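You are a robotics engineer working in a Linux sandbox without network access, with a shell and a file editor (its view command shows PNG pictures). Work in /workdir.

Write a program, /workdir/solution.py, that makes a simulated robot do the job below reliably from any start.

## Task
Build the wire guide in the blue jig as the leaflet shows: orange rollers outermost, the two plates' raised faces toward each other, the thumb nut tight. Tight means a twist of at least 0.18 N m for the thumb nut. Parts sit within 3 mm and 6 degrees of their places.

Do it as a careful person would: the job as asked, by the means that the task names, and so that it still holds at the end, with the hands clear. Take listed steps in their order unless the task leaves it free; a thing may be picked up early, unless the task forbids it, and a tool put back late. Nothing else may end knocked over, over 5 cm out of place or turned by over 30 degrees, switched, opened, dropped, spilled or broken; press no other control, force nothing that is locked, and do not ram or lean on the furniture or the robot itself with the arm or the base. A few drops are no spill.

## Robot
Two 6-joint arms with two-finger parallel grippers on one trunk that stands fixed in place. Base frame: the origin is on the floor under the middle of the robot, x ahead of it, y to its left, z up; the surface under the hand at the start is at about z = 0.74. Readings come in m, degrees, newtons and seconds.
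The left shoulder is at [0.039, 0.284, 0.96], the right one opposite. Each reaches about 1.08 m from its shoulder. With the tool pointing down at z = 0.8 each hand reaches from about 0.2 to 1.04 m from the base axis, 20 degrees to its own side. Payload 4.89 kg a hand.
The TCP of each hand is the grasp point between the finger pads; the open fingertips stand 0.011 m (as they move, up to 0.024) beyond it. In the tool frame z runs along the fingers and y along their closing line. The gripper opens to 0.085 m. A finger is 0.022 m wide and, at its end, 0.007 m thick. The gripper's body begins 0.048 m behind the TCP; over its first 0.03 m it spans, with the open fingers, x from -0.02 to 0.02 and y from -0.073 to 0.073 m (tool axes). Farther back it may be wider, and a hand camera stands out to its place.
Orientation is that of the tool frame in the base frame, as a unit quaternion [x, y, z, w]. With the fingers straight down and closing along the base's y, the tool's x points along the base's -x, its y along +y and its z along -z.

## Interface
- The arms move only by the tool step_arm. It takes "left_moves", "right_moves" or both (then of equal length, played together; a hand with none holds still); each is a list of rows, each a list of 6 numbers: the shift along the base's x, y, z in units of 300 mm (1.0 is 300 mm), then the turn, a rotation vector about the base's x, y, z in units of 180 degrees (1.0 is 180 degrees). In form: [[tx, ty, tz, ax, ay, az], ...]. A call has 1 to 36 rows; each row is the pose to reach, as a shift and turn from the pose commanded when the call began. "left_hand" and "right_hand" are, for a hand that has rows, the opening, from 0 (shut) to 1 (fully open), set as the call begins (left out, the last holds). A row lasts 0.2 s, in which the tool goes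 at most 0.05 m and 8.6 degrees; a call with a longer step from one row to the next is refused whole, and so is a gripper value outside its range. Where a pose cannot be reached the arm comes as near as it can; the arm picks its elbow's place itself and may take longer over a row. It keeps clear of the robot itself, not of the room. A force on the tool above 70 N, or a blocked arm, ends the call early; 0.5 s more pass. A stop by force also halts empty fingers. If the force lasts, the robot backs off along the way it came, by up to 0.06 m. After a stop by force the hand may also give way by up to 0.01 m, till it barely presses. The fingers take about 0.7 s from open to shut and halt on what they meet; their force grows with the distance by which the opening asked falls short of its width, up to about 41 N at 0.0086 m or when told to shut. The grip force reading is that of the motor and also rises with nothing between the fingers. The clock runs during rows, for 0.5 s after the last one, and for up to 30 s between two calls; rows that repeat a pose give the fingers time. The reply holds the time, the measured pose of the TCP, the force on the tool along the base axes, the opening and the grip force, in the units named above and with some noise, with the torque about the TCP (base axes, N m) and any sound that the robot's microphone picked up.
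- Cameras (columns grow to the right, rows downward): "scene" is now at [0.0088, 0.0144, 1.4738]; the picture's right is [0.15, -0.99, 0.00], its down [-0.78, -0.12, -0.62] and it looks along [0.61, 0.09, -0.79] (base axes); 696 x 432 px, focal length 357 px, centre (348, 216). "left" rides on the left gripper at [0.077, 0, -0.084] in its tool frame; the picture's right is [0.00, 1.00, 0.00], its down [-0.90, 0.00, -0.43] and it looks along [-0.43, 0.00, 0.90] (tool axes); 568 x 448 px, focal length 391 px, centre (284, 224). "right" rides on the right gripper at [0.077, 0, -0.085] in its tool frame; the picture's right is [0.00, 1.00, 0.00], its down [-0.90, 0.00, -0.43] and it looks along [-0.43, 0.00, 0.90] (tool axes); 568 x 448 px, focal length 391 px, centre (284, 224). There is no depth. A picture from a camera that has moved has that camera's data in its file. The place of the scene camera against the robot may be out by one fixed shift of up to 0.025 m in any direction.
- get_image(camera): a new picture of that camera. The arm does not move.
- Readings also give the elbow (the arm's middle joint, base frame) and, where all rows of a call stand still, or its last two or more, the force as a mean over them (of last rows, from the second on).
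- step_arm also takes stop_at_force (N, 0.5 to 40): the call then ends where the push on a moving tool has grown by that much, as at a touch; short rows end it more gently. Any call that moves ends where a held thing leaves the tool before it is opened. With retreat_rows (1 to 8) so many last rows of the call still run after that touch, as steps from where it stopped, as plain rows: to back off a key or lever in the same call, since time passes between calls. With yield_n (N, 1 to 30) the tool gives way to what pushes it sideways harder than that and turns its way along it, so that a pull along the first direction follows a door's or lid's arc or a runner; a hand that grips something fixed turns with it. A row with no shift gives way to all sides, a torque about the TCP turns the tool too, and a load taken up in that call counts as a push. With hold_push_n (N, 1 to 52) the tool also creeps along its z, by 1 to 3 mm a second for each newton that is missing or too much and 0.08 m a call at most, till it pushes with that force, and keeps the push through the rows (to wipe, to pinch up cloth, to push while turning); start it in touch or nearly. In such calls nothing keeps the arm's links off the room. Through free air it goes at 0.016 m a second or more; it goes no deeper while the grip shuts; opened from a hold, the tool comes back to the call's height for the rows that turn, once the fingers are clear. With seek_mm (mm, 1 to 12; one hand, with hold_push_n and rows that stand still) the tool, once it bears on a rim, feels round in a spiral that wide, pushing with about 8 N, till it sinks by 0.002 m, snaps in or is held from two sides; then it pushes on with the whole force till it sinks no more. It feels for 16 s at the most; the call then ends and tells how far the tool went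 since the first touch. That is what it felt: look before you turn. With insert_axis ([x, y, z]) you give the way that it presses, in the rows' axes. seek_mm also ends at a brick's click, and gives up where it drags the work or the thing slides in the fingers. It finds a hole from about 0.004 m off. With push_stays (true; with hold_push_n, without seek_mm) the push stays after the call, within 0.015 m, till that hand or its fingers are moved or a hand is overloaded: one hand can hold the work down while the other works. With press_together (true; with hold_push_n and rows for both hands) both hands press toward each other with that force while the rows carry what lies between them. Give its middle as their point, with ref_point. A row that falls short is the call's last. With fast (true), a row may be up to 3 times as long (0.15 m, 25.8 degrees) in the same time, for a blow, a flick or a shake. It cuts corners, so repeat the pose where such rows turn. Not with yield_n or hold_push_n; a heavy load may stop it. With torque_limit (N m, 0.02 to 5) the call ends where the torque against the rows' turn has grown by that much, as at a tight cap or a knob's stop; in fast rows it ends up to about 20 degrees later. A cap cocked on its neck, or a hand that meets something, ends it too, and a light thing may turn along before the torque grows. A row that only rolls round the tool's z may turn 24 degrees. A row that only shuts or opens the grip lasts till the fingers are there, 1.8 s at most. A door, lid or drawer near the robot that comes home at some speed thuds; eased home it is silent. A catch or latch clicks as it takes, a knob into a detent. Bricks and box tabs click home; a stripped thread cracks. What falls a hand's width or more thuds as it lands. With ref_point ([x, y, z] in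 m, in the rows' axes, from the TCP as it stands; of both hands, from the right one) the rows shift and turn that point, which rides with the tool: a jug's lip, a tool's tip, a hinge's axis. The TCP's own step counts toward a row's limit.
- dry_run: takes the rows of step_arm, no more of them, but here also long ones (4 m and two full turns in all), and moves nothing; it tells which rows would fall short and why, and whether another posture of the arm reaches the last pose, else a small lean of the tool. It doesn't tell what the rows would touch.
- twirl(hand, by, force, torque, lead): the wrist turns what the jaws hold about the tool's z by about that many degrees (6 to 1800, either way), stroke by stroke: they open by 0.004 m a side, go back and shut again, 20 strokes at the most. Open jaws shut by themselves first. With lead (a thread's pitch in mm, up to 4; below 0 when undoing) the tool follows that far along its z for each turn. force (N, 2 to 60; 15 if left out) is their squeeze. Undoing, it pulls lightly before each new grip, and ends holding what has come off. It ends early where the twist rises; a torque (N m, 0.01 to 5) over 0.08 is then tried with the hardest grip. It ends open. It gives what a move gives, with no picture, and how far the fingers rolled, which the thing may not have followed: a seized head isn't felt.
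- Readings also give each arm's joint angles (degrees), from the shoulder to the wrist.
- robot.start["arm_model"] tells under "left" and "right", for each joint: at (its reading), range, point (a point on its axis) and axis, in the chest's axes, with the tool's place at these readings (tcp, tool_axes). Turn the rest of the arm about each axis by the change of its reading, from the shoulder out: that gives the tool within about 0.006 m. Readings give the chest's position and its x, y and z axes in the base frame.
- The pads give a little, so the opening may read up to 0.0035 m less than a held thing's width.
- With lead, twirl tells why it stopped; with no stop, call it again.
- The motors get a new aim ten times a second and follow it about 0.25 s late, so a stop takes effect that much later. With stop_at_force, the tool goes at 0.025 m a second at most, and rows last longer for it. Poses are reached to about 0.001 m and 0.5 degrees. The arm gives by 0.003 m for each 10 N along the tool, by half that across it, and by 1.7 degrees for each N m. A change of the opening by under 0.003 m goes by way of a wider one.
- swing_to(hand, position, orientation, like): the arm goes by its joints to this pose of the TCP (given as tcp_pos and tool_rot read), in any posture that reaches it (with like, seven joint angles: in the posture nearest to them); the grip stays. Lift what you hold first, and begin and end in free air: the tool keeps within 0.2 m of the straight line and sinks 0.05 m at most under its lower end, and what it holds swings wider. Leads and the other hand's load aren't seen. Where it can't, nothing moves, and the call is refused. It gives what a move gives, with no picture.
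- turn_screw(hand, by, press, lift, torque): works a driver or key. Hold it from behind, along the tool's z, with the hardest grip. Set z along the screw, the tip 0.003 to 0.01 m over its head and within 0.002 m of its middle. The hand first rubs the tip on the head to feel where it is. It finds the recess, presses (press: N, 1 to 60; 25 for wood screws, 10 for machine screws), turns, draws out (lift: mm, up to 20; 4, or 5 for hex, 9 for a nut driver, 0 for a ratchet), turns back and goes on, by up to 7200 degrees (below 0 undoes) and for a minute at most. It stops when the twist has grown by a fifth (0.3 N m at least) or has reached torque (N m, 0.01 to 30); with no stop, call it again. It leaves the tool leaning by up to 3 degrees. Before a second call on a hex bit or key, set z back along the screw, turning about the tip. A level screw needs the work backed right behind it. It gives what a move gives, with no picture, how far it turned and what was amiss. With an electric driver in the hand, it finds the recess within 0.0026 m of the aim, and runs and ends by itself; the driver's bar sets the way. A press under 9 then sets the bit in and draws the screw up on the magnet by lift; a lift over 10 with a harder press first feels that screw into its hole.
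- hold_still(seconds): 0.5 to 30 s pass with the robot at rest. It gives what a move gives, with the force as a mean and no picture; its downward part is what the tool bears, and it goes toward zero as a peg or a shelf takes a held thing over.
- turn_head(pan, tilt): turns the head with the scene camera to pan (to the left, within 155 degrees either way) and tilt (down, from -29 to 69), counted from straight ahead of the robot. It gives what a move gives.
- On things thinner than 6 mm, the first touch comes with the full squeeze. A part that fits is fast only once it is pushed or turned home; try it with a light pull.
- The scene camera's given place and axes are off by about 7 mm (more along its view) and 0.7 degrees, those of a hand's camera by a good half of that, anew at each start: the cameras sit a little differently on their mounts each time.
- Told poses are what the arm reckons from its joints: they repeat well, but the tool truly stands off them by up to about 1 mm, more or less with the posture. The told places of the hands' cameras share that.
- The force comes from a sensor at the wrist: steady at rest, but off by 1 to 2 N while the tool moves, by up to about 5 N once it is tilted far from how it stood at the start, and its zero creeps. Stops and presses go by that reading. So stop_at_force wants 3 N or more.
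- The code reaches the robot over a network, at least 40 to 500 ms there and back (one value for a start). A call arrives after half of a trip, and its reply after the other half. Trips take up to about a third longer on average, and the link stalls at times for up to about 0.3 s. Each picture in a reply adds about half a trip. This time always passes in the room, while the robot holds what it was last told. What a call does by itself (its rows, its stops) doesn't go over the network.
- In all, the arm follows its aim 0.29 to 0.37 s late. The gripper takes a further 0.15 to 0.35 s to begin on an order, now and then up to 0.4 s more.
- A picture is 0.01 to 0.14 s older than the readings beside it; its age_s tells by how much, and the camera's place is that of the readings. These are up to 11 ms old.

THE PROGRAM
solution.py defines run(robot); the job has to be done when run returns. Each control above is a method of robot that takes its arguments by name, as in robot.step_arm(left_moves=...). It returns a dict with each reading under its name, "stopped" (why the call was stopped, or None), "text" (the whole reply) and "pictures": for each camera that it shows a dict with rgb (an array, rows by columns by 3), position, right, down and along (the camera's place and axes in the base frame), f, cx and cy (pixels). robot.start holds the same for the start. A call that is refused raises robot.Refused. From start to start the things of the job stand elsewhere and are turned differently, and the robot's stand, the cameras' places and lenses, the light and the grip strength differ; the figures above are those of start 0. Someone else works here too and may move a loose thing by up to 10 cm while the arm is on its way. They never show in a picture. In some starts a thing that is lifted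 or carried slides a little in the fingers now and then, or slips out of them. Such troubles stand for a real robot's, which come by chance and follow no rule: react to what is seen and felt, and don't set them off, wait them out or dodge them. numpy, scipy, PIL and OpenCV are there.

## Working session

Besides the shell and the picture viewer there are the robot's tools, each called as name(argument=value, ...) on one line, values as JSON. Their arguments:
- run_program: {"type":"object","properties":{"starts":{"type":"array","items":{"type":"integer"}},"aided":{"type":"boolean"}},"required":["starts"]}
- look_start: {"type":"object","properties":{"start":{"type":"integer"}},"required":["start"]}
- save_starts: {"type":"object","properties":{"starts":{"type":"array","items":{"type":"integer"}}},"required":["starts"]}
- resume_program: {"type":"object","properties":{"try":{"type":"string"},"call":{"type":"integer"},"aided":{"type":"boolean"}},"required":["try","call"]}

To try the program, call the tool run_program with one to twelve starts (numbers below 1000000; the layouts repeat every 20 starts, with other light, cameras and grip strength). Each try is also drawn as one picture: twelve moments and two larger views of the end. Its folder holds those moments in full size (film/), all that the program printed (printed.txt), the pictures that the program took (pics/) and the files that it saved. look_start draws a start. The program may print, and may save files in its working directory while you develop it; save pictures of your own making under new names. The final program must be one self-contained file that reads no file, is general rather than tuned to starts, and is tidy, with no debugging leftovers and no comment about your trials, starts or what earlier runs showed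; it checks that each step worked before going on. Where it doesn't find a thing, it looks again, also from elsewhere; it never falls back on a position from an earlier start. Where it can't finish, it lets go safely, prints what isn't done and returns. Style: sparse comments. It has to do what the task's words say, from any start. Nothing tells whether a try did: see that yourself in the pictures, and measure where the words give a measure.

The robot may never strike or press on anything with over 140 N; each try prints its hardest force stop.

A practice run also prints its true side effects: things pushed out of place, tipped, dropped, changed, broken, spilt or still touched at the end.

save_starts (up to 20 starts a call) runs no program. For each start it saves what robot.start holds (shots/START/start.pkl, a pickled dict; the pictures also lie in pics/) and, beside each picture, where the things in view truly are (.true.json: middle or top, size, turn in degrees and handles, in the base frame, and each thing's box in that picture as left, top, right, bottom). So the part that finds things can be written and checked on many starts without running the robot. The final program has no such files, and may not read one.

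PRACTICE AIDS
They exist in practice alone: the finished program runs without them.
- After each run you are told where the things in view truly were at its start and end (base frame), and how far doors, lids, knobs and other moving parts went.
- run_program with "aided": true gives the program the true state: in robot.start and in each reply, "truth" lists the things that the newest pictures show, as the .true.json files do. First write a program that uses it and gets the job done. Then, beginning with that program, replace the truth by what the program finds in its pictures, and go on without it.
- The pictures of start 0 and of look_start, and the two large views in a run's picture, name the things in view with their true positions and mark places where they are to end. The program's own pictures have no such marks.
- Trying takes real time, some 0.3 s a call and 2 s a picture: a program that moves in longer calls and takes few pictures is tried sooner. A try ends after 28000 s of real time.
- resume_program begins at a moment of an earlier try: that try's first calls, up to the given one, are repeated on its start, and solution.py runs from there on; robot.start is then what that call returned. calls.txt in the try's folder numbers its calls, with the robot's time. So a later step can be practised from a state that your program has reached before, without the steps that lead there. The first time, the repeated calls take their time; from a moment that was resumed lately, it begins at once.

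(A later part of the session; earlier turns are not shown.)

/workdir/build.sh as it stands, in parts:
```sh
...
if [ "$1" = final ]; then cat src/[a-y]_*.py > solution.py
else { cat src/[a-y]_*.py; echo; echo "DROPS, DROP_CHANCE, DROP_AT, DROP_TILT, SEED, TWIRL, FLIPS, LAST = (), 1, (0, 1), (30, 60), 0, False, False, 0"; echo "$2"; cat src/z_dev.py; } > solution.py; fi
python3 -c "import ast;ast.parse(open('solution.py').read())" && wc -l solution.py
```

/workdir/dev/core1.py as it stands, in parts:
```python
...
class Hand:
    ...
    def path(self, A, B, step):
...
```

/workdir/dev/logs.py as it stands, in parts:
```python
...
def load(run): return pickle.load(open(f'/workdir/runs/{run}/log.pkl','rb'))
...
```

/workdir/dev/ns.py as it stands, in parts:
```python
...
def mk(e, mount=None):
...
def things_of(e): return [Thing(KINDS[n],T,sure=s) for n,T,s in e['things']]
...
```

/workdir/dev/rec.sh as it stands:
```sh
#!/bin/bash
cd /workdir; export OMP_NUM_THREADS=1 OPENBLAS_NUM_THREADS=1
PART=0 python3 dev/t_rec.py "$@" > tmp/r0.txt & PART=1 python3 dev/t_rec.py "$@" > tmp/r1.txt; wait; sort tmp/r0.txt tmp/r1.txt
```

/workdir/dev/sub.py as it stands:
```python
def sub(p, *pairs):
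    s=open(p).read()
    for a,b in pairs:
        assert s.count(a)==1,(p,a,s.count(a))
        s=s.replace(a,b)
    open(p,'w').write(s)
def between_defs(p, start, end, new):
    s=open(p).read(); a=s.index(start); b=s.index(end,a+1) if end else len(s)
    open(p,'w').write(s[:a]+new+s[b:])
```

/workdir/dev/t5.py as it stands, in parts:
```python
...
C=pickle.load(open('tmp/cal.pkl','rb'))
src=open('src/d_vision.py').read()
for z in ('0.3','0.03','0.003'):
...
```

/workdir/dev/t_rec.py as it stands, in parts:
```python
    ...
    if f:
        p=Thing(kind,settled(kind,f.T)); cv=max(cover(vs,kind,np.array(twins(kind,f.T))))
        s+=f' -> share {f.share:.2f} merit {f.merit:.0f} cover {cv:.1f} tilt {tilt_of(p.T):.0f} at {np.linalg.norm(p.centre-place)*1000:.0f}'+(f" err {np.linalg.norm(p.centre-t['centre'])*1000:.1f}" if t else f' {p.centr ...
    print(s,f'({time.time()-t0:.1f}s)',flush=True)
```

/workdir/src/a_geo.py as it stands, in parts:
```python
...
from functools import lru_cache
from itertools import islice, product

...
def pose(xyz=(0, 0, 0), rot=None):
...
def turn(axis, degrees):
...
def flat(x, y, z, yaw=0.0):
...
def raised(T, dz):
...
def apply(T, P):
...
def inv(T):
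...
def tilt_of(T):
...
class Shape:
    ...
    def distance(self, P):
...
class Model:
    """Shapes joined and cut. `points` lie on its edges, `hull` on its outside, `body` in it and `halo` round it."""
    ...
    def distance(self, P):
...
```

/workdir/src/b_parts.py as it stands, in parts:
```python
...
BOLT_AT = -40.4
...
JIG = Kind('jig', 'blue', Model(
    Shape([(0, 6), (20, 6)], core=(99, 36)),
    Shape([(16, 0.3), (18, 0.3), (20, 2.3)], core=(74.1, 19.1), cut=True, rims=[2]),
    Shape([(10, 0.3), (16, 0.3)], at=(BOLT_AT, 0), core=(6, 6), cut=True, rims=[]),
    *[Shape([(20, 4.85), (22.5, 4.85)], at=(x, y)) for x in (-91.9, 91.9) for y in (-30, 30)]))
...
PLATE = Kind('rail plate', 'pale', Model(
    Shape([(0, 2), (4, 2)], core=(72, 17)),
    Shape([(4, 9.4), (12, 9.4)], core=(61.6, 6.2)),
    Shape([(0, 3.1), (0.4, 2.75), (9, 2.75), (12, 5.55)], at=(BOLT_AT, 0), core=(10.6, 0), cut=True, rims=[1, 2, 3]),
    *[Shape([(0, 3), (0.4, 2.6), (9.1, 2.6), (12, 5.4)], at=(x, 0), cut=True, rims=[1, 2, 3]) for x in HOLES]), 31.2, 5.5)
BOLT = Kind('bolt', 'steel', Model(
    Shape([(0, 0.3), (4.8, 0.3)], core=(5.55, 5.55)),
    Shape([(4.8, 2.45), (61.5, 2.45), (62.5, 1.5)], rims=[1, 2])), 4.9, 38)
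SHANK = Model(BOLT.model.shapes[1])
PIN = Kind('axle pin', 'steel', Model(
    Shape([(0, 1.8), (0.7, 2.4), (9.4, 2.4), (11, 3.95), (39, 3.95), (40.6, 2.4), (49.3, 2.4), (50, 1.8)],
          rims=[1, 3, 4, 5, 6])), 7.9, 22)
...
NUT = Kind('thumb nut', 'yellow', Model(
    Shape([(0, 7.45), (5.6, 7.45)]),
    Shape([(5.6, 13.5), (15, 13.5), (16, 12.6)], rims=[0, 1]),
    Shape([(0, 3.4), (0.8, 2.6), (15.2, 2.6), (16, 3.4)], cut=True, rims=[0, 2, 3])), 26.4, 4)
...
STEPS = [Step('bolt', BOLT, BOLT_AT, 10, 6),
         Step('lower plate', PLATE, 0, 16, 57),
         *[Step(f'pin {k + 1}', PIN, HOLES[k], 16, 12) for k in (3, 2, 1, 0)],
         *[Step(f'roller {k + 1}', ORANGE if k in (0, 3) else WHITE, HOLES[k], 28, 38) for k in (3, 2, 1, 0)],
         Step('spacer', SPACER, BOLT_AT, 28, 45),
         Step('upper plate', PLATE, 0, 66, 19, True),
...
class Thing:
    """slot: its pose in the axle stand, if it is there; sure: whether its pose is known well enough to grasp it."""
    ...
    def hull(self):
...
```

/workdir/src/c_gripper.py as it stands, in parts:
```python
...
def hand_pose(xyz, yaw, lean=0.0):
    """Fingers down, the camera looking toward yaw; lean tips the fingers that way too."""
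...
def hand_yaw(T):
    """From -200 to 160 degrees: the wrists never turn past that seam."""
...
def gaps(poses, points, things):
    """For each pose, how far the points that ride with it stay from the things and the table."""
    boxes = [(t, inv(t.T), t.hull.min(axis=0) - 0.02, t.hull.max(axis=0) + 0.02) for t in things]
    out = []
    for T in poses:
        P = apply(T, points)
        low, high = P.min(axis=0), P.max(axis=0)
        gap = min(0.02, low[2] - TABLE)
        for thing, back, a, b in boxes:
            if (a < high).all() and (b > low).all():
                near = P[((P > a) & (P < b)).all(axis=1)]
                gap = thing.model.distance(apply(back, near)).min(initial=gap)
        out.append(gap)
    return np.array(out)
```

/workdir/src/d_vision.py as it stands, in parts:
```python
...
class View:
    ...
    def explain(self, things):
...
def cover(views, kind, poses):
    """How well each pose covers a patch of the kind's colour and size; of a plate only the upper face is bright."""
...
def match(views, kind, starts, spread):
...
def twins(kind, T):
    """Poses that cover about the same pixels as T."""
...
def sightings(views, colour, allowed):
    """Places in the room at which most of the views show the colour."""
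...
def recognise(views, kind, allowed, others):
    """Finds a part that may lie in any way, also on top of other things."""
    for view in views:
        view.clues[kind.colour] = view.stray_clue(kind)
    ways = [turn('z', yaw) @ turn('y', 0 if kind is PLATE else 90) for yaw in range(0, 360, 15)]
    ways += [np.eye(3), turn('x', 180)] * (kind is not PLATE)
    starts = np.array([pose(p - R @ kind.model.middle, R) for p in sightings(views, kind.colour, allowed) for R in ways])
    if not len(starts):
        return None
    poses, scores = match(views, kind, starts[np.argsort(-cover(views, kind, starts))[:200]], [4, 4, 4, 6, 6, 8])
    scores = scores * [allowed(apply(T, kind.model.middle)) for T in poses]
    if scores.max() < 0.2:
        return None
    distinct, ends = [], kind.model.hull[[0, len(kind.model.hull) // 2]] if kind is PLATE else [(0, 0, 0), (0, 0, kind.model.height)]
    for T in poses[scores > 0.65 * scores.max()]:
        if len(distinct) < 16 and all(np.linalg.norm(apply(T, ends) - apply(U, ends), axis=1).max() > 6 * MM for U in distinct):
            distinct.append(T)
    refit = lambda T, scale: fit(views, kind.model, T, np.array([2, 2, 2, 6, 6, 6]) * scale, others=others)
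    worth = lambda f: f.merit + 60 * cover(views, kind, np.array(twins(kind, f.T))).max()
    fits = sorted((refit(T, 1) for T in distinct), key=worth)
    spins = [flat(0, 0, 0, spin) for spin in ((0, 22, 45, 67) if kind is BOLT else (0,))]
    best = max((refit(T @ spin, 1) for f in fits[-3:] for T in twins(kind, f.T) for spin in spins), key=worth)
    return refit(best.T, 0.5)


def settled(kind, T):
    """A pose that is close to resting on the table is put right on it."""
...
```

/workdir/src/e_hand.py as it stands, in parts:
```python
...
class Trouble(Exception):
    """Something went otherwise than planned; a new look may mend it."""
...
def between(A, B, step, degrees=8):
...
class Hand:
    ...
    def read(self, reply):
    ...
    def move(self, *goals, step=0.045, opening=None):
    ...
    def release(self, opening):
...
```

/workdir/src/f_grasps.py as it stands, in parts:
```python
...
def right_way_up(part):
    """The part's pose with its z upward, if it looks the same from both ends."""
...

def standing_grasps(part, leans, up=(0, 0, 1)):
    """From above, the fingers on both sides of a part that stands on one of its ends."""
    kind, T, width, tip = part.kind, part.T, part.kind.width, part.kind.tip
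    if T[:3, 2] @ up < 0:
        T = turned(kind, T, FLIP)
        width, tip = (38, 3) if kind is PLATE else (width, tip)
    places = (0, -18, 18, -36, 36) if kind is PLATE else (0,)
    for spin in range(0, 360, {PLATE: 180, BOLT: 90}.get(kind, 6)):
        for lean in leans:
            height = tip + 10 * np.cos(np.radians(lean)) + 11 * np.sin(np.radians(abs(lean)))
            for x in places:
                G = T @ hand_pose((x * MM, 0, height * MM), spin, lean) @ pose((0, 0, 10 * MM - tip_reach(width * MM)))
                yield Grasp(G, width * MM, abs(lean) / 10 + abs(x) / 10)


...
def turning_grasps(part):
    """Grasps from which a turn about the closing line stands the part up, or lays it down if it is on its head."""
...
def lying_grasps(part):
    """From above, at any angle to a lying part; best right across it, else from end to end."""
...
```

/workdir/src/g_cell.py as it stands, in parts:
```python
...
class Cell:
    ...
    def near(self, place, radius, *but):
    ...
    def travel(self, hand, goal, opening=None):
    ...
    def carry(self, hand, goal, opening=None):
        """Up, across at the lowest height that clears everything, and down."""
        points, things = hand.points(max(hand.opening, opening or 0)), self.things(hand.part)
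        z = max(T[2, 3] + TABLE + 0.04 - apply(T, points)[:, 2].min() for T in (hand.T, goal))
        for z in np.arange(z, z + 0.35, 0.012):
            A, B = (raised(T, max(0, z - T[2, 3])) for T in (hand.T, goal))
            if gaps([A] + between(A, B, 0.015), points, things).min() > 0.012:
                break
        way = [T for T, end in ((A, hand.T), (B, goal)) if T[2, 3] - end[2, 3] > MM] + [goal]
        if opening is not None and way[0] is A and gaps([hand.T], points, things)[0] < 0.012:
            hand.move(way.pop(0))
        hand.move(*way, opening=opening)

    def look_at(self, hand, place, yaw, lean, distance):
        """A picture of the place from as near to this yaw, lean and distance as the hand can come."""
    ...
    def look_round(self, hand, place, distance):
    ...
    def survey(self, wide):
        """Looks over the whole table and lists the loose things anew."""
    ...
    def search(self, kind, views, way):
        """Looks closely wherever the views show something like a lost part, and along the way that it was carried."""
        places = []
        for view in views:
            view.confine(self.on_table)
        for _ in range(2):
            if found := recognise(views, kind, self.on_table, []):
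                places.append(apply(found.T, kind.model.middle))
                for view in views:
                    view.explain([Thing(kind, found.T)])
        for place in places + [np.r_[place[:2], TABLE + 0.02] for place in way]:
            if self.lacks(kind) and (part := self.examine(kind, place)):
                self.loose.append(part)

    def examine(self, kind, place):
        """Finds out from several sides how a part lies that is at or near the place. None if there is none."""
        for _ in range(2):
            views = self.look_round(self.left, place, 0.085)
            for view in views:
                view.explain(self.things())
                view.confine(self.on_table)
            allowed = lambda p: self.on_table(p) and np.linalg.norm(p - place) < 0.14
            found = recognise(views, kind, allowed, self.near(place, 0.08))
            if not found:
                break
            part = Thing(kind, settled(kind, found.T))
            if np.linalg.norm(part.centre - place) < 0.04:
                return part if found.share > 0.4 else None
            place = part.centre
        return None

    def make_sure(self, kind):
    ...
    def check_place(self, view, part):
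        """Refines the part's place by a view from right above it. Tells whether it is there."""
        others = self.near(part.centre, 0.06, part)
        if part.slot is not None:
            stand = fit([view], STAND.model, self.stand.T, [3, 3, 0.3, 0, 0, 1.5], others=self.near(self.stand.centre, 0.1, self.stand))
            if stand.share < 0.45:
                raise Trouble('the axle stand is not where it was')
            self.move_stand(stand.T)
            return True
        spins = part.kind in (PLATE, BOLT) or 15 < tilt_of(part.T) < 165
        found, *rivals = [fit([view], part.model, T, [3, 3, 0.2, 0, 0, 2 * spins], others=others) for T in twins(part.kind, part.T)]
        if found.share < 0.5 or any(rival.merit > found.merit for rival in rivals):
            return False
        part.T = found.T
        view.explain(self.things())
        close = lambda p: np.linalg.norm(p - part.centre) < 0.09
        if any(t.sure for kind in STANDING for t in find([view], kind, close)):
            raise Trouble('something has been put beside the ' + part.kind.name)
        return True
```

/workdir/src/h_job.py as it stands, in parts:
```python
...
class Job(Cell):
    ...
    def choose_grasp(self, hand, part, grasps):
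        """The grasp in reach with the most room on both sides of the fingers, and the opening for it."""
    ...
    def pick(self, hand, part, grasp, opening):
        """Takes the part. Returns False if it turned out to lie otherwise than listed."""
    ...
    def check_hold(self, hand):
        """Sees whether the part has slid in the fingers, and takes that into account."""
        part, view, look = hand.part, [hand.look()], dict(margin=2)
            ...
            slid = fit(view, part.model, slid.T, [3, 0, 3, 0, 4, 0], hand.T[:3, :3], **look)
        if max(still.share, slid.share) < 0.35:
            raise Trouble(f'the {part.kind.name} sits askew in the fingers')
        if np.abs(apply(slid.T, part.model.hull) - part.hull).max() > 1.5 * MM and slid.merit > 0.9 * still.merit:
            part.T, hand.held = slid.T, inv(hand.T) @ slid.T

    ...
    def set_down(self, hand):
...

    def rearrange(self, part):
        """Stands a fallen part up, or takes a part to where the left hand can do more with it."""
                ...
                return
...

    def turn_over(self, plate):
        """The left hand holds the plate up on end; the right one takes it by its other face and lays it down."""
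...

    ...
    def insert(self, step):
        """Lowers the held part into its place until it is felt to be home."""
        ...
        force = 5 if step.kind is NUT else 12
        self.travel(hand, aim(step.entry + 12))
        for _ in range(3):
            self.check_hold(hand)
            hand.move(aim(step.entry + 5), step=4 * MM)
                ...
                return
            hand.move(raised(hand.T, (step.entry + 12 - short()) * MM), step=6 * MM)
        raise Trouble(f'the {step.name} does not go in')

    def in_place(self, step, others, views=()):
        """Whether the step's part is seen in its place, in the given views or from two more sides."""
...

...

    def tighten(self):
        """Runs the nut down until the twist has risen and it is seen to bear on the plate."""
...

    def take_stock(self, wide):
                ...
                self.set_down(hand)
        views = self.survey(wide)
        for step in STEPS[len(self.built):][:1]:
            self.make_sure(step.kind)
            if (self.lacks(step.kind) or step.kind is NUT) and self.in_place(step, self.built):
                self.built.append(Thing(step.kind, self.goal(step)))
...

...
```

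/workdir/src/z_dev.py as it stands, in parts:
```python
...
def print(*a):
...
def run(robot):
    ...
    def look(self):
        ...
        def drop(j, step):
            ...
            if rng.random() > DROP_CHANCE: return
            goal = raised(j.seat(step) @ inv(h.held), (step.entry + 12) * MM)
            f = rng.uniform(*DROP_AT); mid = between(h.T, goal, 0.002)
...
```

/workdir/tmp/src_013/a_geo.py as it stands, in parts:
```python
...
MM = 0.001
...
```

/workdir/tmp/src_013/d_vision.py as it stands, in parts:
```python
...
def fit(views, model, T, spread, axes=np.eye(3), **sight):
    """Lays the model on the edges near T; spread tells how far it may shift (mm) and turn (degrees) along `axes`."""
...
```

```bash
cd /workdir; cat > tmp/p.py <<'E'
exec(open('dev/sub.py').read())
sub('src/d_vision.py',
("""    starts = np.array([pose(p - R @ kind.model.middle, R) for p in sightings(views, kind.colour, allowed) for R in ways])
    if not len(starts):
        return None
    poses, scores = match(views, kind, starts[np.argsort(-cover(views, kind, starts))[:200]], [4, 4, 4, 6, 6, 8])
""","""    places = sightings(views, kind.colour, allowed)
    if not places:
        return None
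    starts = np.array([[pose(p - R @ kind.model.middle, R) for p in places] for R in ways])
    starts = np.vstack([poses[np.argsort(-cover(views, kind, poses))[:8]] for poses in starts])
    poses, scores = match(views, kind, starts, [4, 4, 4, 4, 4, 6])
"""))
E
python3 tmp/p.py;  dev/rec.sh 016 "axle pin" "016_start15#21" "012_start12#21" "016_start19#29" | cut -c1-140 | grep -v "v1:"
```

```text
012_start12#21 bolt v4: z 0.762 tilt 90 d 44 -> share 0.44 merit 10 cover 3.4 tilt 89 at 43 err 0.9 (4.0s)
012_start13#54 axle pin v2: z 0.772 tilt 90 d 0 -> share 0.47 merit 18 cover 1.7 tilt 11 at 11 err 11.0 (1.0s)
012_start2#36 axle pin v4: z 0.744 tilt 90 d 107 -> share 0.61 merit 122 cover 3.9 tilt 90 at 107 err 0.6 (3.8s)
012_start6#35 axle pin v4: z 0.744 tilt 90 d 106 -> share 0.53 merit 54 cover 2.4 tilt 90 at 107 err 1.3 (3.1s)
012_start6#44 axle pin v4: z 0.744 tilt 90 d 1 -> share 0.62 merit 113 cover 3.9 tilt 90 at 0 err 0.8 (1.8s)
016_start0#44 axle pin v4: z 0.785 tilt 0 d 277 -> share 0.88 merit 31 cover -0.7 tilt 90 at 136 err 147.0 (1.3s)
016_start0#52 axle pin v4: z 0.785 tilt 0 d 26 -> share 0.88 merit 216 cover 3.9 tilt 0 at 26 err 0.6 (1.9s)
016_start11#38 axle pin v4: z 0.744 tilt 90 d 4 -> share 0.46 merit 53 cover 3.8 tilt 90 at 4 err 0.1 (3.0s)
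016_start11#43 axle pin v4: z 0.744 tilt 90 d 0 -> share 0.62 merit 94 cover 3.9 tilt 90 at 1 err 0.5 (2.1s)
016_start11#61 axle pin v4: z 0.767 tilt 102 d 3 -> share 0.74 merit 151 cover 2.9 tilt 78 at 3 err 0.4 (3.9s)
016_start11#66 axle pin v4: z 0.744 tilt 90 d 1 -> share 0.57 merit 75 cover 3.9 tilt 90 at 0 err 0.8 (2.0s)
016_start11#84 axle pin v4: z 0.744 tilt 90 d 3 -> share 0.69 merit 88 cover 3.5 tilt 90 at 3 err 0.4 (4.1s)
016_start13#35 axle pin v4: z 0.763 tilt 92 d 1 -> share 0.67 merit 111 cover 4.0 tilt 88 at 1 err 0.8 (4.0s)
016_start13#53 axle pin v4: z 0.764 tilt 90 d 86 -> share 0.70 merit 116 cover 3.1 tilt 90 at 86 err 0.8 (2.7s)
016_start13#61 axle pin v4: z 0.764 tilt 90 d 42 -> share 0.65 merit 98 cover 3.1 tilt 90 at 42 err 0.5 (2.6s)
016_start15#21 bolt v4: z 0.744 tilt 94 d 107 -> share 0.42 merit 14 cover 2.6 tilt 97 at 106 err 4.3 (4.1s)
016_start19#29 bolt v4: z 0.744 tilt 94 d 58 -> share 0.40 merit 4 cover 3.5 tilt 94 at 58 err 1.1 (5.0s)
016_start3#41 axle pin v4: z 0.744 tilt 90 d 1 -> share 0.67 merit 121 cover 3.4 tilt 90 at 2 err 0.7 (2.5s)
016_start3#46 axle pin v4: z 0.744 tilt 90 d 15 -> share 0.56 merit 92 cover 3.8 tilt 90 at 15 err 0.5 (1.9s)
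016_start3#64 axle pin v4: z 0.744 tilt 90 d 3 -> share 0.70 merit 143 cover 3.9 tilt 90 at 3 err 0.5 (2.9s)
016_start3#69 axle pin v4: z 0.744 tilt 90 d 1 -> share 0.54 merit 71 cover 3.9 tilt 90 at 1 err 0.5 (2.1s)
```

```bash
cd /workdir; dev/rec.sh 016 "rail plate" "orange roller" "white roller" spacer "thumb nut" > tmp/all.txt; wc -l tmp/all.txt; python3 - <<'E'
import re
for l in open('/workdir/tmp/all.txt'):
    m=re.search(r'tilt (\d+) d \d+ -> share ([\d.]+) merit (\S+) cover (\S+) tilt (\d+) at \d+ err ([\d.]+)',l)
    if not m: print(l.strip()); continue
    a,sh,me,cv,b,e=map(float,m.groups()); dt=abs(a-b) if ('plate' in l or 'nut' in l) else min(abs(a-b),abs(180-a-b))
    if sh<0.6 or cv<2.4 or e>1.5 or dt>3: print(l.strip())
E
```

```text
51 tmp/all.txt
012_start17#90 white roller v2: z 0.752 tilt 0 d 2 -> share 0.92 merit 215 cover 1.8 tilt 180 at 2 err 0.5 (1.6s)
013_start14#14 rail plate v4: z 0.746 tilt 180 d 2 -> share 0.53 merit 181 cover 1.7 tilt 180 at 68 err 69.2 (10.3s)
013_start9#42 orange roller v4: z 0.752 tilt 0 d 91 -> share 0.80 merit 198 cover 3.5 tilt 0 at 91 err 1.6 (4.7s)
```

```bash
cd /workdir; cat > dev/t14.py <<'E'
exec(open('/workdir/dev/ns.py').read())
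for d in sorted(glob.glob('runs/01[1-6]_*')):
    if not os.path.exists(d+'/log.pkl'): continue
    L=load(d[5:]); out=[]
    for k,e in enumerate(L):
        if e['step']<=1 and e['tag'] in ('put','in_place') and len(out)<5:
            e['pic']['rgb']=cv2.imdecode(e['pic']['rgb'],1); v=mk(e); th=things_of(e); jig=[t for t in th if t.kind is JIG][0]
            goal=jig.T@flat(BOLT_AT*MM,0,10*MM); t=[np.linalg.norm(np.array(t['centre'])-apply(goal,BOLT.model.middle)) for t in e['truth'] if 'bolt' in t['name']]
            if e['step']==1: continue
            out.append(f"{e['tag']}#{k} d{t[0]*1000 if t else -1:.0f} {fit([v],SHANK,goal,[0.7,0.7,0.5,1.5,1.5,0.3]).share:.2f}/{fit([v],BOLT.model,goal,[0.7,0.7,0.5,1.5,1.5,0.3]).share:.2f}")
    print(d[5:],*out)
E
python3 dev/t14.py
```

```text
011_start0 put#13 d0 0.99/0.97
011_start10 put#13 d1 0.89/0.94
011_start17 put#13 d1 0.95/0.96
011_start5 put#13 d1 0.93/0.91
012_start1 put#13 d0 0.91/0.85
012_start11 put#13 d1 0.91/0.90
012_start12 in_place#19 d77 0.21/0.17 in_place#20 d77 0.08/0.22
012_start13 put#13 d0 0.88/0.92
012_start17 put#13 d1 0.96/0.96
012_start2 put#13 d0 0.97/0.96
012_start3 put#13 d0 0.91/0.91
012_start4 put#14 d1 0.96/0.91
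012_start6 put#13 d1 0.95/0.89
012_start7 put#13 d1 0.88/0.89
012_start8 put#14 d1 0.92/0.85
012_start9 put#13 d1 0.97/0.92
013_start1 put#13 d1 0.97/0.90
013_start14 put#13 d1 0.93/0.89
013_start16 put#13 d1 0.88/0.84
013_start2 put#13 d1 0.95/0.92
013_start7 put#13 d1 0.90/0.87
013_start9 put#13 d1 0.94/0.93
015_start0 put#13 d1 0.98/0.98
015_start14 put#14 d1 0.96/0.97
015_start7 put#13 d1 0.89/0.91
016_start0 put#13 d0 0.93/0.93
016_start10 in_place#19 d87 0.18/0.12 in_place#20 d87 0.08/0.19 in_place#61 d87 0.17/0.20 in_place#62 d87 0.07/0.18 in_place#95 d87 0.13/0.18
016_start11 put#13 d1 0.89/0.90
016_start13 put#13 d0 0.91/0.90
016_start15 in_place#19 d170 0.14/0.27 in_place#20 d170 0.11/0.18 put#32 d9 0.96/0.80
016_start18 in_place#19 d73 0.14/0.12 in_place#20 d73 0.09/0.19 in_place#55 d73 0.14/0.13 in_place#56 d73 0.09/0.20 in_place#85 d73 0.09/0.16
016_start19 in_place#19 d171 0.21/0.21 in_place#20 d171 0.08/0.22 in_place#53 d171 0.19/0.13 in_place#54 d171 0.11/0.22 in_place#79 d171 0.19/0.16
016_start3 put#13 d0 0.90/0.89
016_start5 in_place#19 d112 0.16/0.17 in_place#20 d112 0.08/0.16 in_place#53 d112 0.16/0.21 in_place#54 d112 0.13/0.21 in_place#87 d112 0.08/0.19
016_start8 in_place#19 d53 0.19/0.18 in_place#20 d53 0.19/0.27 in_place#53 d53 0.16/0.17 in_place#54 d53 0.25/0.31 in_place#87 d53 0.14/0.21
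```

```bash
cd /workdir; cat > tmp/p.py <<'E'
exec(open('dev/sub.py').read())
sub('src/a_geo.py',("import islice, product","import chain, islice, product"))
sub('src/b_parts.py',("SHANK = Model(BOLT.model.shapes[1])\n",""))
sub('src/c_gripper.py',("t.hull.min(axis=0) - 0.02, t.hull.max(axis=0) + 0.02)","t.hull.min(axis=0) - 0.025, t.hull.max(axis=0) + 0.025)"),("gap = min(0.02, low","gap = min(0.025, low"))
sub('src/d_vision.py',
("""    worth = lambda f: f.merit + 60 * cover(views, kind, np.array(twins(kind, f.T))).max()
""","""    covered = lambda f: cover(views, kind, np.array(twins(kind, f.T))).max()
    worth = lambda f: f.merit + 60 * covered(f)
"""),
("""    return refit(best.T, 0.5)
""","""    best = refit(best.T, 0.5)
    return Thing(kind, settled(kind, best.T), sure=covered(best) > 1.4 and best.share > 0.33) if covered(best) > 0.6 else None
"""))
sub('src/f_grasps.py',
("def standing_grasps(part, leans, up=(0, 0, 1)):","def standing_grasps(part, leans, shifts=(0,), up=(0, 0, 1)):"),
("    places = (0, -18, 18, -36, 36) if kind is PLATE else (0,)\n","    shifts = (0, -18, 18, -36, 36) if kind is PLATE else shifts\n"),
("for x in places:","for x in shifts:"),
("abs(lean) / 10 + abs(x) / 10)","abs(lean) / 10 + abs(x) / (10 if kind is PLATE else 2))"),
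("G = T @ hand_pose((x * MM, 0, height * MM), spin, lean) @","G = T @ hand_pose(turn('z', spin) @ (x * MM, 0, height * MM), spin, lean) @"))
sub('src/g_cell.py',
("""            if gaps([A] + between(A, B, 0.015), points, things).min() > 0.012:
""","""            if gaps([A] + between(A, B, 0.015), points, things).min() > (0.02 if hand.part else 0.012):
"""),
("""                places.append(apply(found.T, kind.model.middle))
                for view in views:
                    view.explain([Thing(kind, found.T)])
""","""                places.append(found.centre)
                for view in views:
                    view.explain([found])
"""),
("""        for _ in range(2):
            views = self.look_round(self.left, place, 0.085)""","""        for _ in range(3):
            views = self.look_round(self.left, place, 0.085)"""),
("""            found = recognise(views, kind, allowed, self.near(place, 0.08))
            if not found:
                break
            part = Thing(kind, settled(kind, found.T))
            if np.linalg.norm(part.centre - place) < 0.04:
                return part if found.share > 0.4 else None
""","""            part = recognise(views, kind, allowed, self.near(place, 0.08))
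            if not part:
                break
            if np.linalg.norm(part.centre - place) < 0.04:
                return part if part.sure else None
"""),
("        if found.share < 0.5 or any(","        if found.share < (0.33 if part.kind in (PIN, BOLT) else 0.5) or any("))
between_defs('src/h_job.py','    def in_place(','    def tighten(','''    def in_place(self, step, views=()):
        """Whether the step's part is seen in its place; a pin or the bolt must be seen there from two sides."""
        goal, model, thin = self.goal(step), step.kind.model, step.kind in (PIN, BOLT)
        spread = [0.7, 0.7, 3 if step.kind is NUT else 0.5, 1.5 * thin, 1.5 * thin, 0.3]
        seen = lambda view: view and fit([view], model, goal, spread, others=self.built[:STEPS.index(step)]).share > 0.55
        yaws = (-10, -80) if hand_yaw(self.left.T) < -45 else (-80, -10)
        views = chain(views, (self.look_at(self.left, apply(goal, model.middle), yaw, 0, 0.09) for yaw in yaws))
        return all(map(seen, islice(views, 2))) if thin else any(map(seen, views))

    def put(self, step):
        hand, part = self.left, self.left.part
        self.insert(step)
        hand.release(hand.width + 8 * MM)
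        part.T = self.goal(step)
        hand.move(raised(hand.T, 0.045), step=0.01)
        if not self.in_place(step, [hand.look()]):
            raise Trouble(f'the {step.name} is not seen in its place')
        self.loose.remove(part)
        self.built.append(part)

''')
sub('src/h_job.py',
("self.in_place(step, self.built):","self.in_place(step):"),
("""        views = self.survey(wide)
""","""        if len(self.built) == 1 and not self.in_place(STEPS[0]):
            self.built.clear()
        views = self.survey(wide)
"""),
("self.travel(hand, aim(step.entry + 12))","self.travel(hand, aim(step.entry + 22))"),
("(step.entry + 12 - short())","(step.entry + 22 - short())"),
("""        if max(still.share, slid.share) < 0.35:
            raise Trouble(f'the {part.kind.name} sits askew in the fingers')
        if np.abs(apply(slid.T, part.model.hull) - part.hull).max() > 1.5 * MM and slid.merit > 0.9 * still.merit:
""","""        shift = np.abs(apply(slid.T, part.model.hull) - part.hull).max() * (slid.merit > 0.9 * still.merit)
        if max(still.share, slid.share) < 0.35 or shift > 0.025:
            raise Trouble(f'the {part.kind.name} sits askew in the fingers')
        if shift > 1.5 * MM:
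"""))
between_defs('src/h_job.py','    def rearrange(','    def turn_over(','''    def rearrange(self, part, clear_round=True):
        """Stands a fallen part up, or takes it to where the left hand can do more with it, or moves what is in the way."""
        if not part.sure:
            return self.make_sure(part.kind)
        tilt = tilt_of(right_way_up(part))
        on_end = abs(tilt - 90) > (35 if part.kind is PLATE else 75)
        choices = [(self.left, turning_grasps(part))] * (tilt > 15 and part.kind is not PLATE)
        for hand in (self.left, self.right):
            choices.append((hand, standing_grasps(part, (0, 12, 24, -15), (0, -5, 5)) if on_end else lying_grasps(part)))
        for hand, grasps in choices:
            if choice := self.choose_grasp(hand, part, grasps):
                return self.pick(hand, part, *choice) and self.set_down(hand)
        neighbours = [t for t in self.near(part.centre, 0.06, part) if t in self.loose and t.slot is None]
        if not (clear_round and neighbours):
            raise Trouble(f'neither hand can get at the {part.kind.name}')
        self.rearrange(min(neighbours, key=lambda t: t.model.distance(apply(inv(t.T), part.centre))), False)

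''')
sub('src/z_dev.py',("(step.entry + 12) * MM","(step.entry + 22) * MM"))
s=open('dev/t_rec.py').read().replace("p=Thing(kind,settled(kind,f.T));","p=f;").replace("share {f.share:.2f} merit {f.merit:.0f}","sure {f.sure}"); open('dev/t_rec.py','w').write(s)
E
python3 tmp/p.py; ./build.sh dev "DROPS=('bolt','pin'); DROP_CHANCE=0.6; DROP_AT=(0,1); DROP_TILT=(0,25); LAST=6; SEED=1"; python3 dev/t_rec.py 016 "016_start13#61"
```

```text
1448 solution.py
016_start13#61 axle pin v4: z 0.764 tilt 90 d 42 -> sure True cover 3.1 tilt 90 at 42 err 0.5 (2.6s)
```

run_program(starts=[0,5,8,10,11,13,15,18,19], aided=true)

```text
start 0: the program ran to its end; ended at 293 s after 202 calls; force stops 0; side effects: none; picture: runs/017_start0/film.png
truly, at the start (base frame, m): square head bolt middle [0.741, -0.061, 0.783], turned -82.0 degrees; rail plate middle [0.48, 0.072, 0.746], turned -39.0 degrees; rail plate middle [0.68, 0.378, 0.746], turned -86.0 degrees; axle pin middle [0.746, -0.101, 0.769], turned -82.0 degrees; orange roller middle [0.631, -0.194, 0.752], turned 94.0 degrees; white roller middle [0.611, 0.244, 0.752], turned 40.0 degrees; axle pin middle [0.758, -0.18, 0.769], turned -82.0 degrees; white roller middle [0.762, 0.13, 0.752], turned -55.0 degrees; axle pin middle [0.764, -0.219, 0.769], turned -82.0 degrees; orange roller middle [0.795, 0.059, 0.752], turned 30.0 degrees; spacer middle [0.552, -0.173, 0.753], turned -125.0 degrees; thumb nut middle [0.831, -0.184, 0.748], turned -77.0 degrees; leaflet middle [0.94, 0.086, 0.873], turned -94.0 degrees; axle stand middle [0.752, -0.14, 0.75], turned -82.0 degrees
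truly, at the end (base frame, m): square head bolt middle [0.66, 0.17, 0.781], turned 0.0 degrees; rail plate middle [0.659, 0.13, 0.762], turned -90.0 degrees; rail plate middle [0.68, 0.378, 0.746], turned -86.0 degrees; axle pin middle [0.66, 0.075, 0.781], turned -126.0 degrees; orange roller middle [0.631, -0.194, 0.752], turned 94.0 degrees; axle pin middle [0.659, 0.096, 0.781], turned -127.0 degrees; white roller middle [0.611, 0.244, 0.752], turned 40.0 degrees; axle pin middle [0.66, 0.118, 0.781], turned -126.0 degrees; white roller middle [0.762, 0.13, 0.752], turned -55.0 degrees; axle pin middle [0.659, 0.138, 0.781], turned 155.0 degrees; orange roller middle [0.795, 0.059, 0.752], turned 30.0 degrees; spacer middle [0.552, -0.173, 0.753], turned -125.0 degrees; thumb nut middle [0.831, -0.184, 0.748], turned -77.0 degrees
Stopped: enough. Not done: roller 4, roller 3, roller 2, roller 1, spacer, upper plate, thumb nut, tightening.

start 5: the program ran to its end; ended at 1155 s after 693 calls; force stops 0; side effects: none; picture: runs/017_start5/film.png
truly, at the start (base frame, m): square head bolt middle [0.637, -0.115, 0.783], turned -101.0 degrees; rail plate middle [0.451, 0.286, 0.746], turned -84.0 degrees; rail plate middle [0.687, 0.282, 0.746], turned -110.0 degrees; axle pin middle [0.63, -0.155, 0.769], turned -101.0 degrees; orange roller middle [0.686, -0.096, 0.752], turned -38.0 degrees; axle pin middle [0.623, -0.194, 0.769], turned -101.0 degrees; white roller middle [0.528, 0.195, 0.752], turned -6.0 degrees; axle pin middle [0.615, -0.233, 0.769], turned -101.0 degrees; white roller middle [0.833, -0.113, 0.752], turned -106.0 degrees; axle pin middle [0.608, -0.272, 0.769], turned -101.0 degrees; orange roller middle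 [0.381, -0.109, 0.752], turned 52.0 degrees; spacer middle [0.538, -0.132, 0.753], turned 165.0 degrees; thumb nut middle [0.73, 0.169, 0.748], turned 177.0 degrees; leaflet middle [0.892, 0.155, 0.873], turned -94.0 degrees; axle stand middle [0.623, -0.194, 0.75], turned -101.0 degrees
truly, at the end (base frame, m): square head bolt middle [0.61, 0.12, 0.781], turned 0.0 degrees; rail plate middle [0.61, 0.08, 0.762], turned -90.0 degrees; rail plate middle [0.687, 0.282, 0.746], turned -110.0 degrees; axle pin middle [0.61, 0.025, 0.781], turned 177.0 degrees; orange roller middle [0.686, -0.096, 0.752], turned -38.0 degrees; axle pin middle [0.61, 0.046, 0.781], turned -132.0 degrees; white roller middle [0.528, 0.195, 0.752], turned -6.0 degrees; axle pin middle [0.61, 0.068, 0.781], turned -175.0 degrees; white roller middle [0.833, -0.113, 0.752], turned -106.0 degrees; axle pin middle [0.61, 0.088, 0.781], turned -117.0 degrees; orange roller middle [0.381, -0.109, 0.752], turned 52.0 degrees; spacer middle [0.536, -0.132, 0.753], turned 165.0 degrees; thumb nut middle [0.73, 0.169, 0.748], turned 177.0 degrees
Stopped: enough. Not done: roller 4, roller 3, roller 2, roller 1, spacer, upper plate, thumb nut, tightening.

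start 8: the program ran to its end; ended at 1574 s after 793 calls; force stops 0; side effects: none; picture: runs/017_start8/film.png
truly, at the start (base frame, m): square head bolt middle [0.776, 0.081, 0.783], turned -90.0 degrees; rail plate middle [0.558, 0.231, 0.746], turned 159.0 degrees; rail plate middle [0.667, 0.459, 0.746], turned -75.0 degrees; axle pin middle [0.776, 0.041, 0.769], turned -90.0 degrees; orange roller middle [0.727, 0.076, 0.752], turned -74.0 degrees; axle pin middle [0.776, 0.001, 0.769], turned -90.0 degrees; white roller middle [0.764, -0.162, 0.752], turned -144.0 degrees; white roller middle [0.85, 0.048, 0.752], turned 172.0 degrees; axle pin middle [0.776, -0.079, 0.769], turned -90.0 degrees; orange roller middle [0.718, 0.009, 0.752], turned 108.0 degrees; spacer middle [0.863, -0.065, 0.753], turned 164.0 degrees; thumb nut middle [0.797, 0.265, 0.748], turned -163.0 degrees; axle stand middle [0.776, 0.001, 0.75], turned -90.0 degrees; leaflet middle [0.956, 0.308, 0.873], turned -92.0 degrees
truly, at the end (base frame, m): square head bolt middle [0.71, 0.27, 0.781], turned -93.0 degrees; rail plate middle [0.71, 0.23, 0.762], turned -90.0 degrees; rail plate middle [0.667, 0.459, 0.746], turned -75.0 degrees; axle pin middle [0.71, 0.175, 0.781], turned -54.0 degrees; orange roller middle [0.727, 0.076, 0.752], turned -74.0 degrees; axle pin middle [0.71, 0.196, 0.781], turned 84.0 degrees; white roller middle [0.764, -0.162, 0.752], turned -144.0 degrees; axle pin middle [0.71, 0.218, 0.781], turned -132.0 degrees; white roller middle [0.85, 0.048, 0.752], turned 172.0 degrees; axle pin middle [0.71, 0.238, 0.781], turned -122.0 degrees; orange roller middle [0.718, 0.009, 0.752], turned 108.0 degrees; spacer middle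 [0.863, -0.065, 0.753], turned 164.0 degrees; thumb nut middle [0.798, 0.265, 0.748], turned -163.0 degrees
Stopped: enough. Not done: roller 4, roller 3, roller 2, roller 1, spacer, upper plate, thumb nut, tightening.

start 10: the program ran to its end; ended at 662 s after 441 calls; force stops 0; side effects: none; picture: runs/017_start10/film.png
truly, at the start (base frame, m): square head bolt middle [0.766, -0.019, 0.783], turned -89.0 degrees; rail plate middle [0.552, 0.415, 0.746], turned 147.0 degrees; rail plate middle [0.78, 0.393, 0.746], turned -116.0 degrees; axle pin middle [0.766, -0.059, 0.769], turned -89.0 degrees; orange roller middle [0.795, 0.151, 0.752], turned 103.0 degrees; axle pin middle [0.767, -0.099, 0.769], turned -89.0 degrees; white roller middle [0.622, -0.086, 0.752], turned -159.0 degrees; axle pin middle [0.767, -0.139, 0.769], turned -89.0 degrees; white roller middle [0.813, -0.035, 0.752], turned 127.0 degrees; axle pin middle [0.767, -0.179, 0.769], turned -89.0 degrees; orange roller middle [0.811, -0.206, 0.752], turned 95.0 degrees; spacer middle [0.776, 0.087, 0.753], turned 132.0 degrees; thumb nut middle [0.561, 0.192, 0.748], turned 106.0 degrees; axle stand middle [0.767, -0.099, 0.75], turned -89.0 degrees
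truly, at the end (base frame, m): square head bolt middle [0.71, 0.221, 0.781], turned 0.0 degrees; rail plate middle [0.71, 0.18, 0.762], turned -90.0 degrees; rail plate middle [0.78, 0.393, 0.746], turned -116.0 degrees; axle pin middle [0.71, 0.125, 0.781], turned -125.0 degrees; orange roller middle [0.795, 0.151, 0.752], turned 103.0 degrees; axle pin middle [0.71, 0.146, 0.781], turned -132.0 degrees; white roller middle [0.622, -0.086, 0.752], turned -159.0 degrees; axle pin middle [0.71, 0.168, 0.781], turned -28.0 degrees; white roller middle [0.813, -0.035, 0.752], turned 127.0 degrees; axle pin middle [0.71, 0.188, 0.781], turned -132.0 degrees; orange roller middle [0.811, -0.206, 0.752], turned 95.0 degrees; spacer middle [0.776, 0.087, 0.753], turned 132.0 degrees; thumb nut middle [0.561, 0.192, 0.748], turned 106.0 degrees
Stopped: enough. Not done: roller 4, roller 3, roller 2, roller 1, spacer, upper plate, thumb nut, tightening.

start 11: the program ran to its end; ended at 683 s after 426 calls; force stops 0; side effects: none; picture: runs/017_start11/film.png
truly, at the start (base frame, m): square head bolt middle [0.615, 0.029, 0.783], turned -77.0 degrees; rail plate middle [0.52, 0.35, 0.746], turned -128.0 degrees; rail plate middle [0.667, 0.371, 0.746], turned -64.0 degrees; axle pin middle [0.624, -0.01, 0.769], turned -77.0 degrees; orange roller middle [0.675, 0.175, 0.752], turned -61.0 degrees; white roller middle [0.517, 0.083, 0.752], turned -155.0 degrees; white roller middle [0.502, -0.055, 0.752], turned -110.0 degrees; axle pin middle [0.65, -0.127, 0.769], turned -77.0 degrees; orange roller middle [0.688, -0.196, 0.752], turned 103.0 degrees; spacer middle [0.722, -0.076, 0.753], turned -99.0 degrees; thumb nut middle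 [0.641, -0.245, 0.748], turned -133.0 degrees; axle stand middle [0.633, -0.049, 0.75], turned -77.0 degrees; leaflet middle [0.877, 0.168, 0.873], turned -95.0 degrees
truly, at the end (base frame, m): square head bolt middle [0.61, 0.221, 0.781], turned 0.0 degrees; rail plate middle [0.609, 0.18, 0.762], turned -90.0 degrees; rail plate middle [0.667, 0.371, 0.746], turned -64.0 degrees; axle pin middle [0.61, 0.125, 0.781], turned -120.0 degrees; orange roller middle [0.682, 0.177, 0.752], turned -62.0 degrees; axle pin middle [0.61, 0.146, 0.781], turned -103.0 degrees; white roller middle [0.517, 0.083, 0.752], turned -155.0 degrees; axle pin middle [0.609, 0.168, 0.781], turned 132.0 degrees; white roller middle [0.502, -0.055, 0.752], turned -110.0 degrees; axle pin middle [0.613, 0.179, 0.786], turned -115.0 degrees; orange roller middle [0.688, -0.196, 0.752], turned 103.0 degrees; spacer middle [0.722, -0.076, 0.753], turned -99.0 degrees; thumb nut middle [0.641, -0.245, 0.748], turned -133.0 degrees; leaflet middle [0.877, 0.168, 0.873], turned -95.0 degrees; axle stand middle [0.632, -0.049, 0.75], turned -77.0 degrees
lf, *a, **k)
  File "solution.py", line 1201, in fetch
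    self.rearrange(part)
    ~~~~~~~~~~~~~~^^^^^^
  File "solution.py", line 1163, in rearrange
    choices = [(self.left, turning_grasps(part))] * (tilt > 15 and part.kind is not PLATE)
              ~~~~~~~~~~~~~~~~~~~~~~~~~~~~~~~~~~~~^~~~~~~~~~~~~~~~~~~~~~~~~~~~~~~~~~~~~~~~
TypeError: can't multiply sequence by non-int of type 'numpy.bool'

start 13: the program ran to its end; ended at 606 s after 378 calls; force stops 0; side effects: none; picture: runs/017_start13/film.png
truly, at the start (base frame, m): square head bolt middle [0.61, 0.079, 0.783], turned -93.0 degrees; rail plate middle [0.429, 0.448, 0.746], turned -47.0 degrees; rail plate middle [0.571, 0.481, 0.746], turned -68.0 degrees; axle pin middle [0.608, 0.039, 0.769], turned -93.0 degrees; orange roller middle [0.714, 0.278, 0.752], turned 53.0 degrees; axle pin middle [0.606, -0.001, 0.769], turned -93.0 degrees; white roller middle [0.376, 0.215, 0.752], turned 75.0 degrees; axle pin middle [0.604, -0.04, 0.769], turned -93.0 degrees; white roller middle [0.693, 0.159, 0.752], turned -5.0 degrees; axle pin middle [0.602, -0.08, 0.769], turned -93.0 degrees; orange roller middle [0.682, -0.071, 0.752], turned 126.0 degrees; spacer middle [0.482, 0.263, 0.753], turned -25.0 degrees; thumb nut middle [0.515, -0.035, 0.748], turned -48.0 degrees; leaflet middle [0.871, 0.275, 0.873], turned -94.0 degrees; axle stand middle [0.606, -0.001, 0.75], turned -93.0 degrees
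truly, at the end (base frame, m): square head bolt middle [0.61, 0.271, 0.781], turned -90.0 degrees; rail plate middle [0.61, 0.23, 0.762], turned -90.0 degrees; rail plate middle [0.571, 0.481, 0.746], turned -68.0 degrees; axle pin middle [0.61, 0.174, 0.781], turned -138.0 degrees; orange roller middle [0.714, 0.278, 0.752], turned 53.0 degrees; axle pin middle [0.61, 0.195, 0.781], turned -24.0 degrees; white roller middle [0.376, 0.215, 0.752], turned 75.0 degrees; axle pin middle [0.61, 0.218, 0.781], turned -125.0 degrees; white roller middle [0.693, 0.159, 0.752], turned -5.0 degrees; axle pin middle [0.61, 0.238, 0.781], turned -138.0 degrees; orange roller middle [0.682, -0.071, 0.752], turned 126.0 degrees; spacer middle [0.482, 0.263, 0.753], turned -25.0 degrees; thumb nut middle [0.515, -0.035, 0.748], turned -48.0 degrees
Stopped: enough. Not done: roller 4, roller 3, roller 2, roller 1, spacer, upper plate, thumb nut, tightening.

start 15: the program ran to its end; ended at 595 s after 403 calls; force stops 0; side effects: none; picture: runs/017_start15/film.png
truly, at the start (base frame, m): square head bolt middle [0.831, -0.07, 0.783], turned -107.0 degrees; rail plate middle [0.547, 0.235, 0.746], turned -90.0 degrees; rail plate middle [0.627, 0.357, 0.746], turned -105.0 degrees; axle pin middle [0.819, -0.108, 0.769], turned -107.0 degrees; orange roller middle [0.848, 0.171, 0.752], turned -38.0 degrees; axle pin middle [0.808, -0.146, 0.769], turned -107.0 degrees; white roller middle [0.623, -0.278, 0.752], turned -104.0 degrees; axle pin middle [0.796, -0.185, 0.769], turned -107.0 degrees; white roller middle [0.741, -0.002, 0.752], turned 108.0 degrees; axle pin middle [0.784, -0.223, 0.769], turned -107.0 degrees; orange roller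 middle [0.608, -0.099, 0.752], turned 13.0 degrees; spacer middle [0.658, -0.057, 0.753], turned -49.0 degrees; thumb nut middle [0.781, 0.092, 0.748], turned 167.0 degrees; axle stand middle [0.808, -0.146, 0.75], turned -107.0 degrees; leaflet middle [0.991, 0.055, 0.873], turned -89.0 degrees
truly, at the end (base frame, m): rail plate middle [0.71, 0.13, 0.762], turned -90.0 degrees; axle pin middle [0.819, -0.107, 0.769], turned 1.0 degrees; orange roller middle [0.848, 0.171, 0.752], turned -38.0 degrees; white roller middle [0.623, -0.278, 0.752], turned -104.0 degrees; white roller middle [0.741, 0.002, 0.752], turned 109.0 degrees; orange roller middle [0.608, -0.099, 0.752], turned 13.0 degrees; spacer middle [0.658, -0.057, 0.753], turned -49.0 degrees; thumb nut middle [0.781, 0.092, 0.748], turned 167.0 degrees; axle stand middle [0.808, -0.146, 0.75], turned -107.0 degrees; leaflet middle [0.991, 0.055, 0.873], turned -89.0 degrees
lf, *a, **k)
  File "solution.py", line 1201, in fetch
    self.rearrange(part)
    ~~~~~~~~~~~~~~^^^^^^
  File "solution.py", line 1163, in rearrange
    choices = [(self.left, turning_grasps(part))] * (tilt > 15 and part.kind is not PLATE)
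              ~~~~~~~~~~~~~~~~~~~~~~~~~~~~~~~~~~~~^~~~~~~~~~~~~~~~~~~~~~~~~~~~~~~~~~~~~~~~
TypeError: can't multiply sequence by non-int of type 'numpy.bool'

start 18: the program ran to its end; ended at 122 s after 80 calls; force stops 0; side effects: guide bolt is still touched; picture: runs/017_start18/film.png
truly, at the start (base frame, m): square head bolt middle [0.736, -0.021, 0.783], turned -106.0 degrees; rail plate middle [0.576, 0.324, 0.746], turned -161.0 degrees; rail plate middle [0.75, 0.422, 0.746], turned -57.0 degrees; axle pin middle [0.725, -0.059, 0.769], turned -106.0 degrees; orange roller middle [0.664, 0.166, 0.752], turned -126.0 degrees; axle pin middle [0.714, -0.098, 0.769], turned -106.0 degrees; white roller middle [0.807, -0.126, 0.752], turned -81.0 degrees; axle pin middle [0.703, -0.136, 0.769], turned -106.0 degrees; white roller middle [0.816, -0.065, 0.752], turned -95.0 degrees; axle pin middle [0.692, -0.175, 0.769], turned -106.0 degrees; orange roller middle [0.702, 0.044, 0.752], turned -147.0 degrees; spacer middle [0.899, -0.238, 0.753], turned 106.0 degrees; thumb nut middle [0.839, 0.14, 0.748], turned 13.0 degrees; axle stand middle [0.714, -0.098, 0.75], turned -106.0 degrees
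truly, at the end (base frame, m): square head bolt middle [0.817, 0.179, 0.78], turned -163.0 degrees; rail plate middle [0.576, 0.324, 0.746], turned -161.0 degrees; rail plate middle [0.75, 0.422, 0.746], turned -57.0 degrees; orange roller middle [0.664, 0.166, 0.752], turned -126.0 degrees; white roller middle [0.807, -0.126, 0.752], turned -81.0 degrees; white roller middle [0.816, -0.065, 0.752], turned -95.0 degrees; axle pin middle [0.692, -0.175, 0.769], turned -106.0 degrees; orange roller middle [0.702, 0.044, 0.752], turned -147.0 degrees; spacer middle [0.899, -0.238, 0.753], turned 106.0 degrees; thumb nut middle [0.839, 0.14, 0.748], turned 13.0 degrees; leaflet middle [1.035, 0.172, 0.873], turned -88.0 degrees; axle stand middle [0.714, -0.098, 0.75], turned -106.0 degrees
The hands could not be taken clear: there is no room to put the bolt down.

start 19: the program ran to its end; ended at 1111 s after 671 calls; force stops 0; side effects: none; picture: runs/017_start19/film.png
truly, at the start (base frame, m): square head bolt middle [0.756, -0.045, 0.783], turned -83.0 degrees; rail plate middle [0.504, 0.256, 0.746], turned 173.0 degrees; rail plate middle [0.755, 0.365, 0.746], turned -90.0 degrees; axle pin middle [0.76, -0.085, 0.769], turned -83.0 degrees; orange roller middle [0.521, -0.206, 0.752], turned 131.0 degrees; axle pin middle [0.765, -0.125, 0.769], turned -83.0 degrees; white roller middle [0.767, 0.163, 0.752], turned 168.0 degrees; axle pin middle [0.77, -0.164, 0.769], turned -83.0 degrees; white roller middle [0.592, -0.013, 0.752], turned -141.0 degrees; axle pin middle [0.775, -0.204, 0.769], turned -83.0 degrees; orange roller middle [0.512, -0.14, 0.752], turned 86.0 degrees; spacer middle [0.633, -0.091, 0.753], turned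 166.0 degrees; thumb nut middle [0.521, 0.116, 0.748], turned -70.0 degrees; axle stand middle [0.765, -0.125, 0.75], turned -83.0 degrees; leaflet middle [0.926, 0.091, 0.873], turned -96.0 degrees
truly, at the end (base frame, m): square head bolt middle [0.66, 0.171, 0.781], turned -93.0 degrees; rail plate middle [0.66, 0.13, 0.762], turned -90.0 degrees; rail plate middle [0.755, 0.365, 0.746], turned -90.0 degrees; axle pin middle [0.66, 0.075, 0.781], turned -179.0 degrees; orange roller middle [0.521, -0.206, 0.752], turned 131.0 degrees; axle pin middle [0.66, 0.096, 0.781], turned 9.0 degrees; white roller middle [0.767, 0.163, 0.752], turned 168.0 degrees; axle pin middle [0.66, 0.118, 0.781], turned -175.0 degrees; white roller middle [0.592, -0.013, 0.752], turned -141.0 degrees; axle pin middle [0.66, 0.138, 0.781], turned -132.0 degrees; orange roller middle [0.512, -0.14, 0.752], turned 86.0 degrees; spacer middle [0.633, -0.091, 0.753], turned 166.0 degrees; thumb nut middle [0.521, 0.116, 0.748], turned -70.0 degrees
Stopped: enough. Not done: roller 4, roller 3, roller 2, roller 1, spacer, upper plate, thumb nut, tightening.
```

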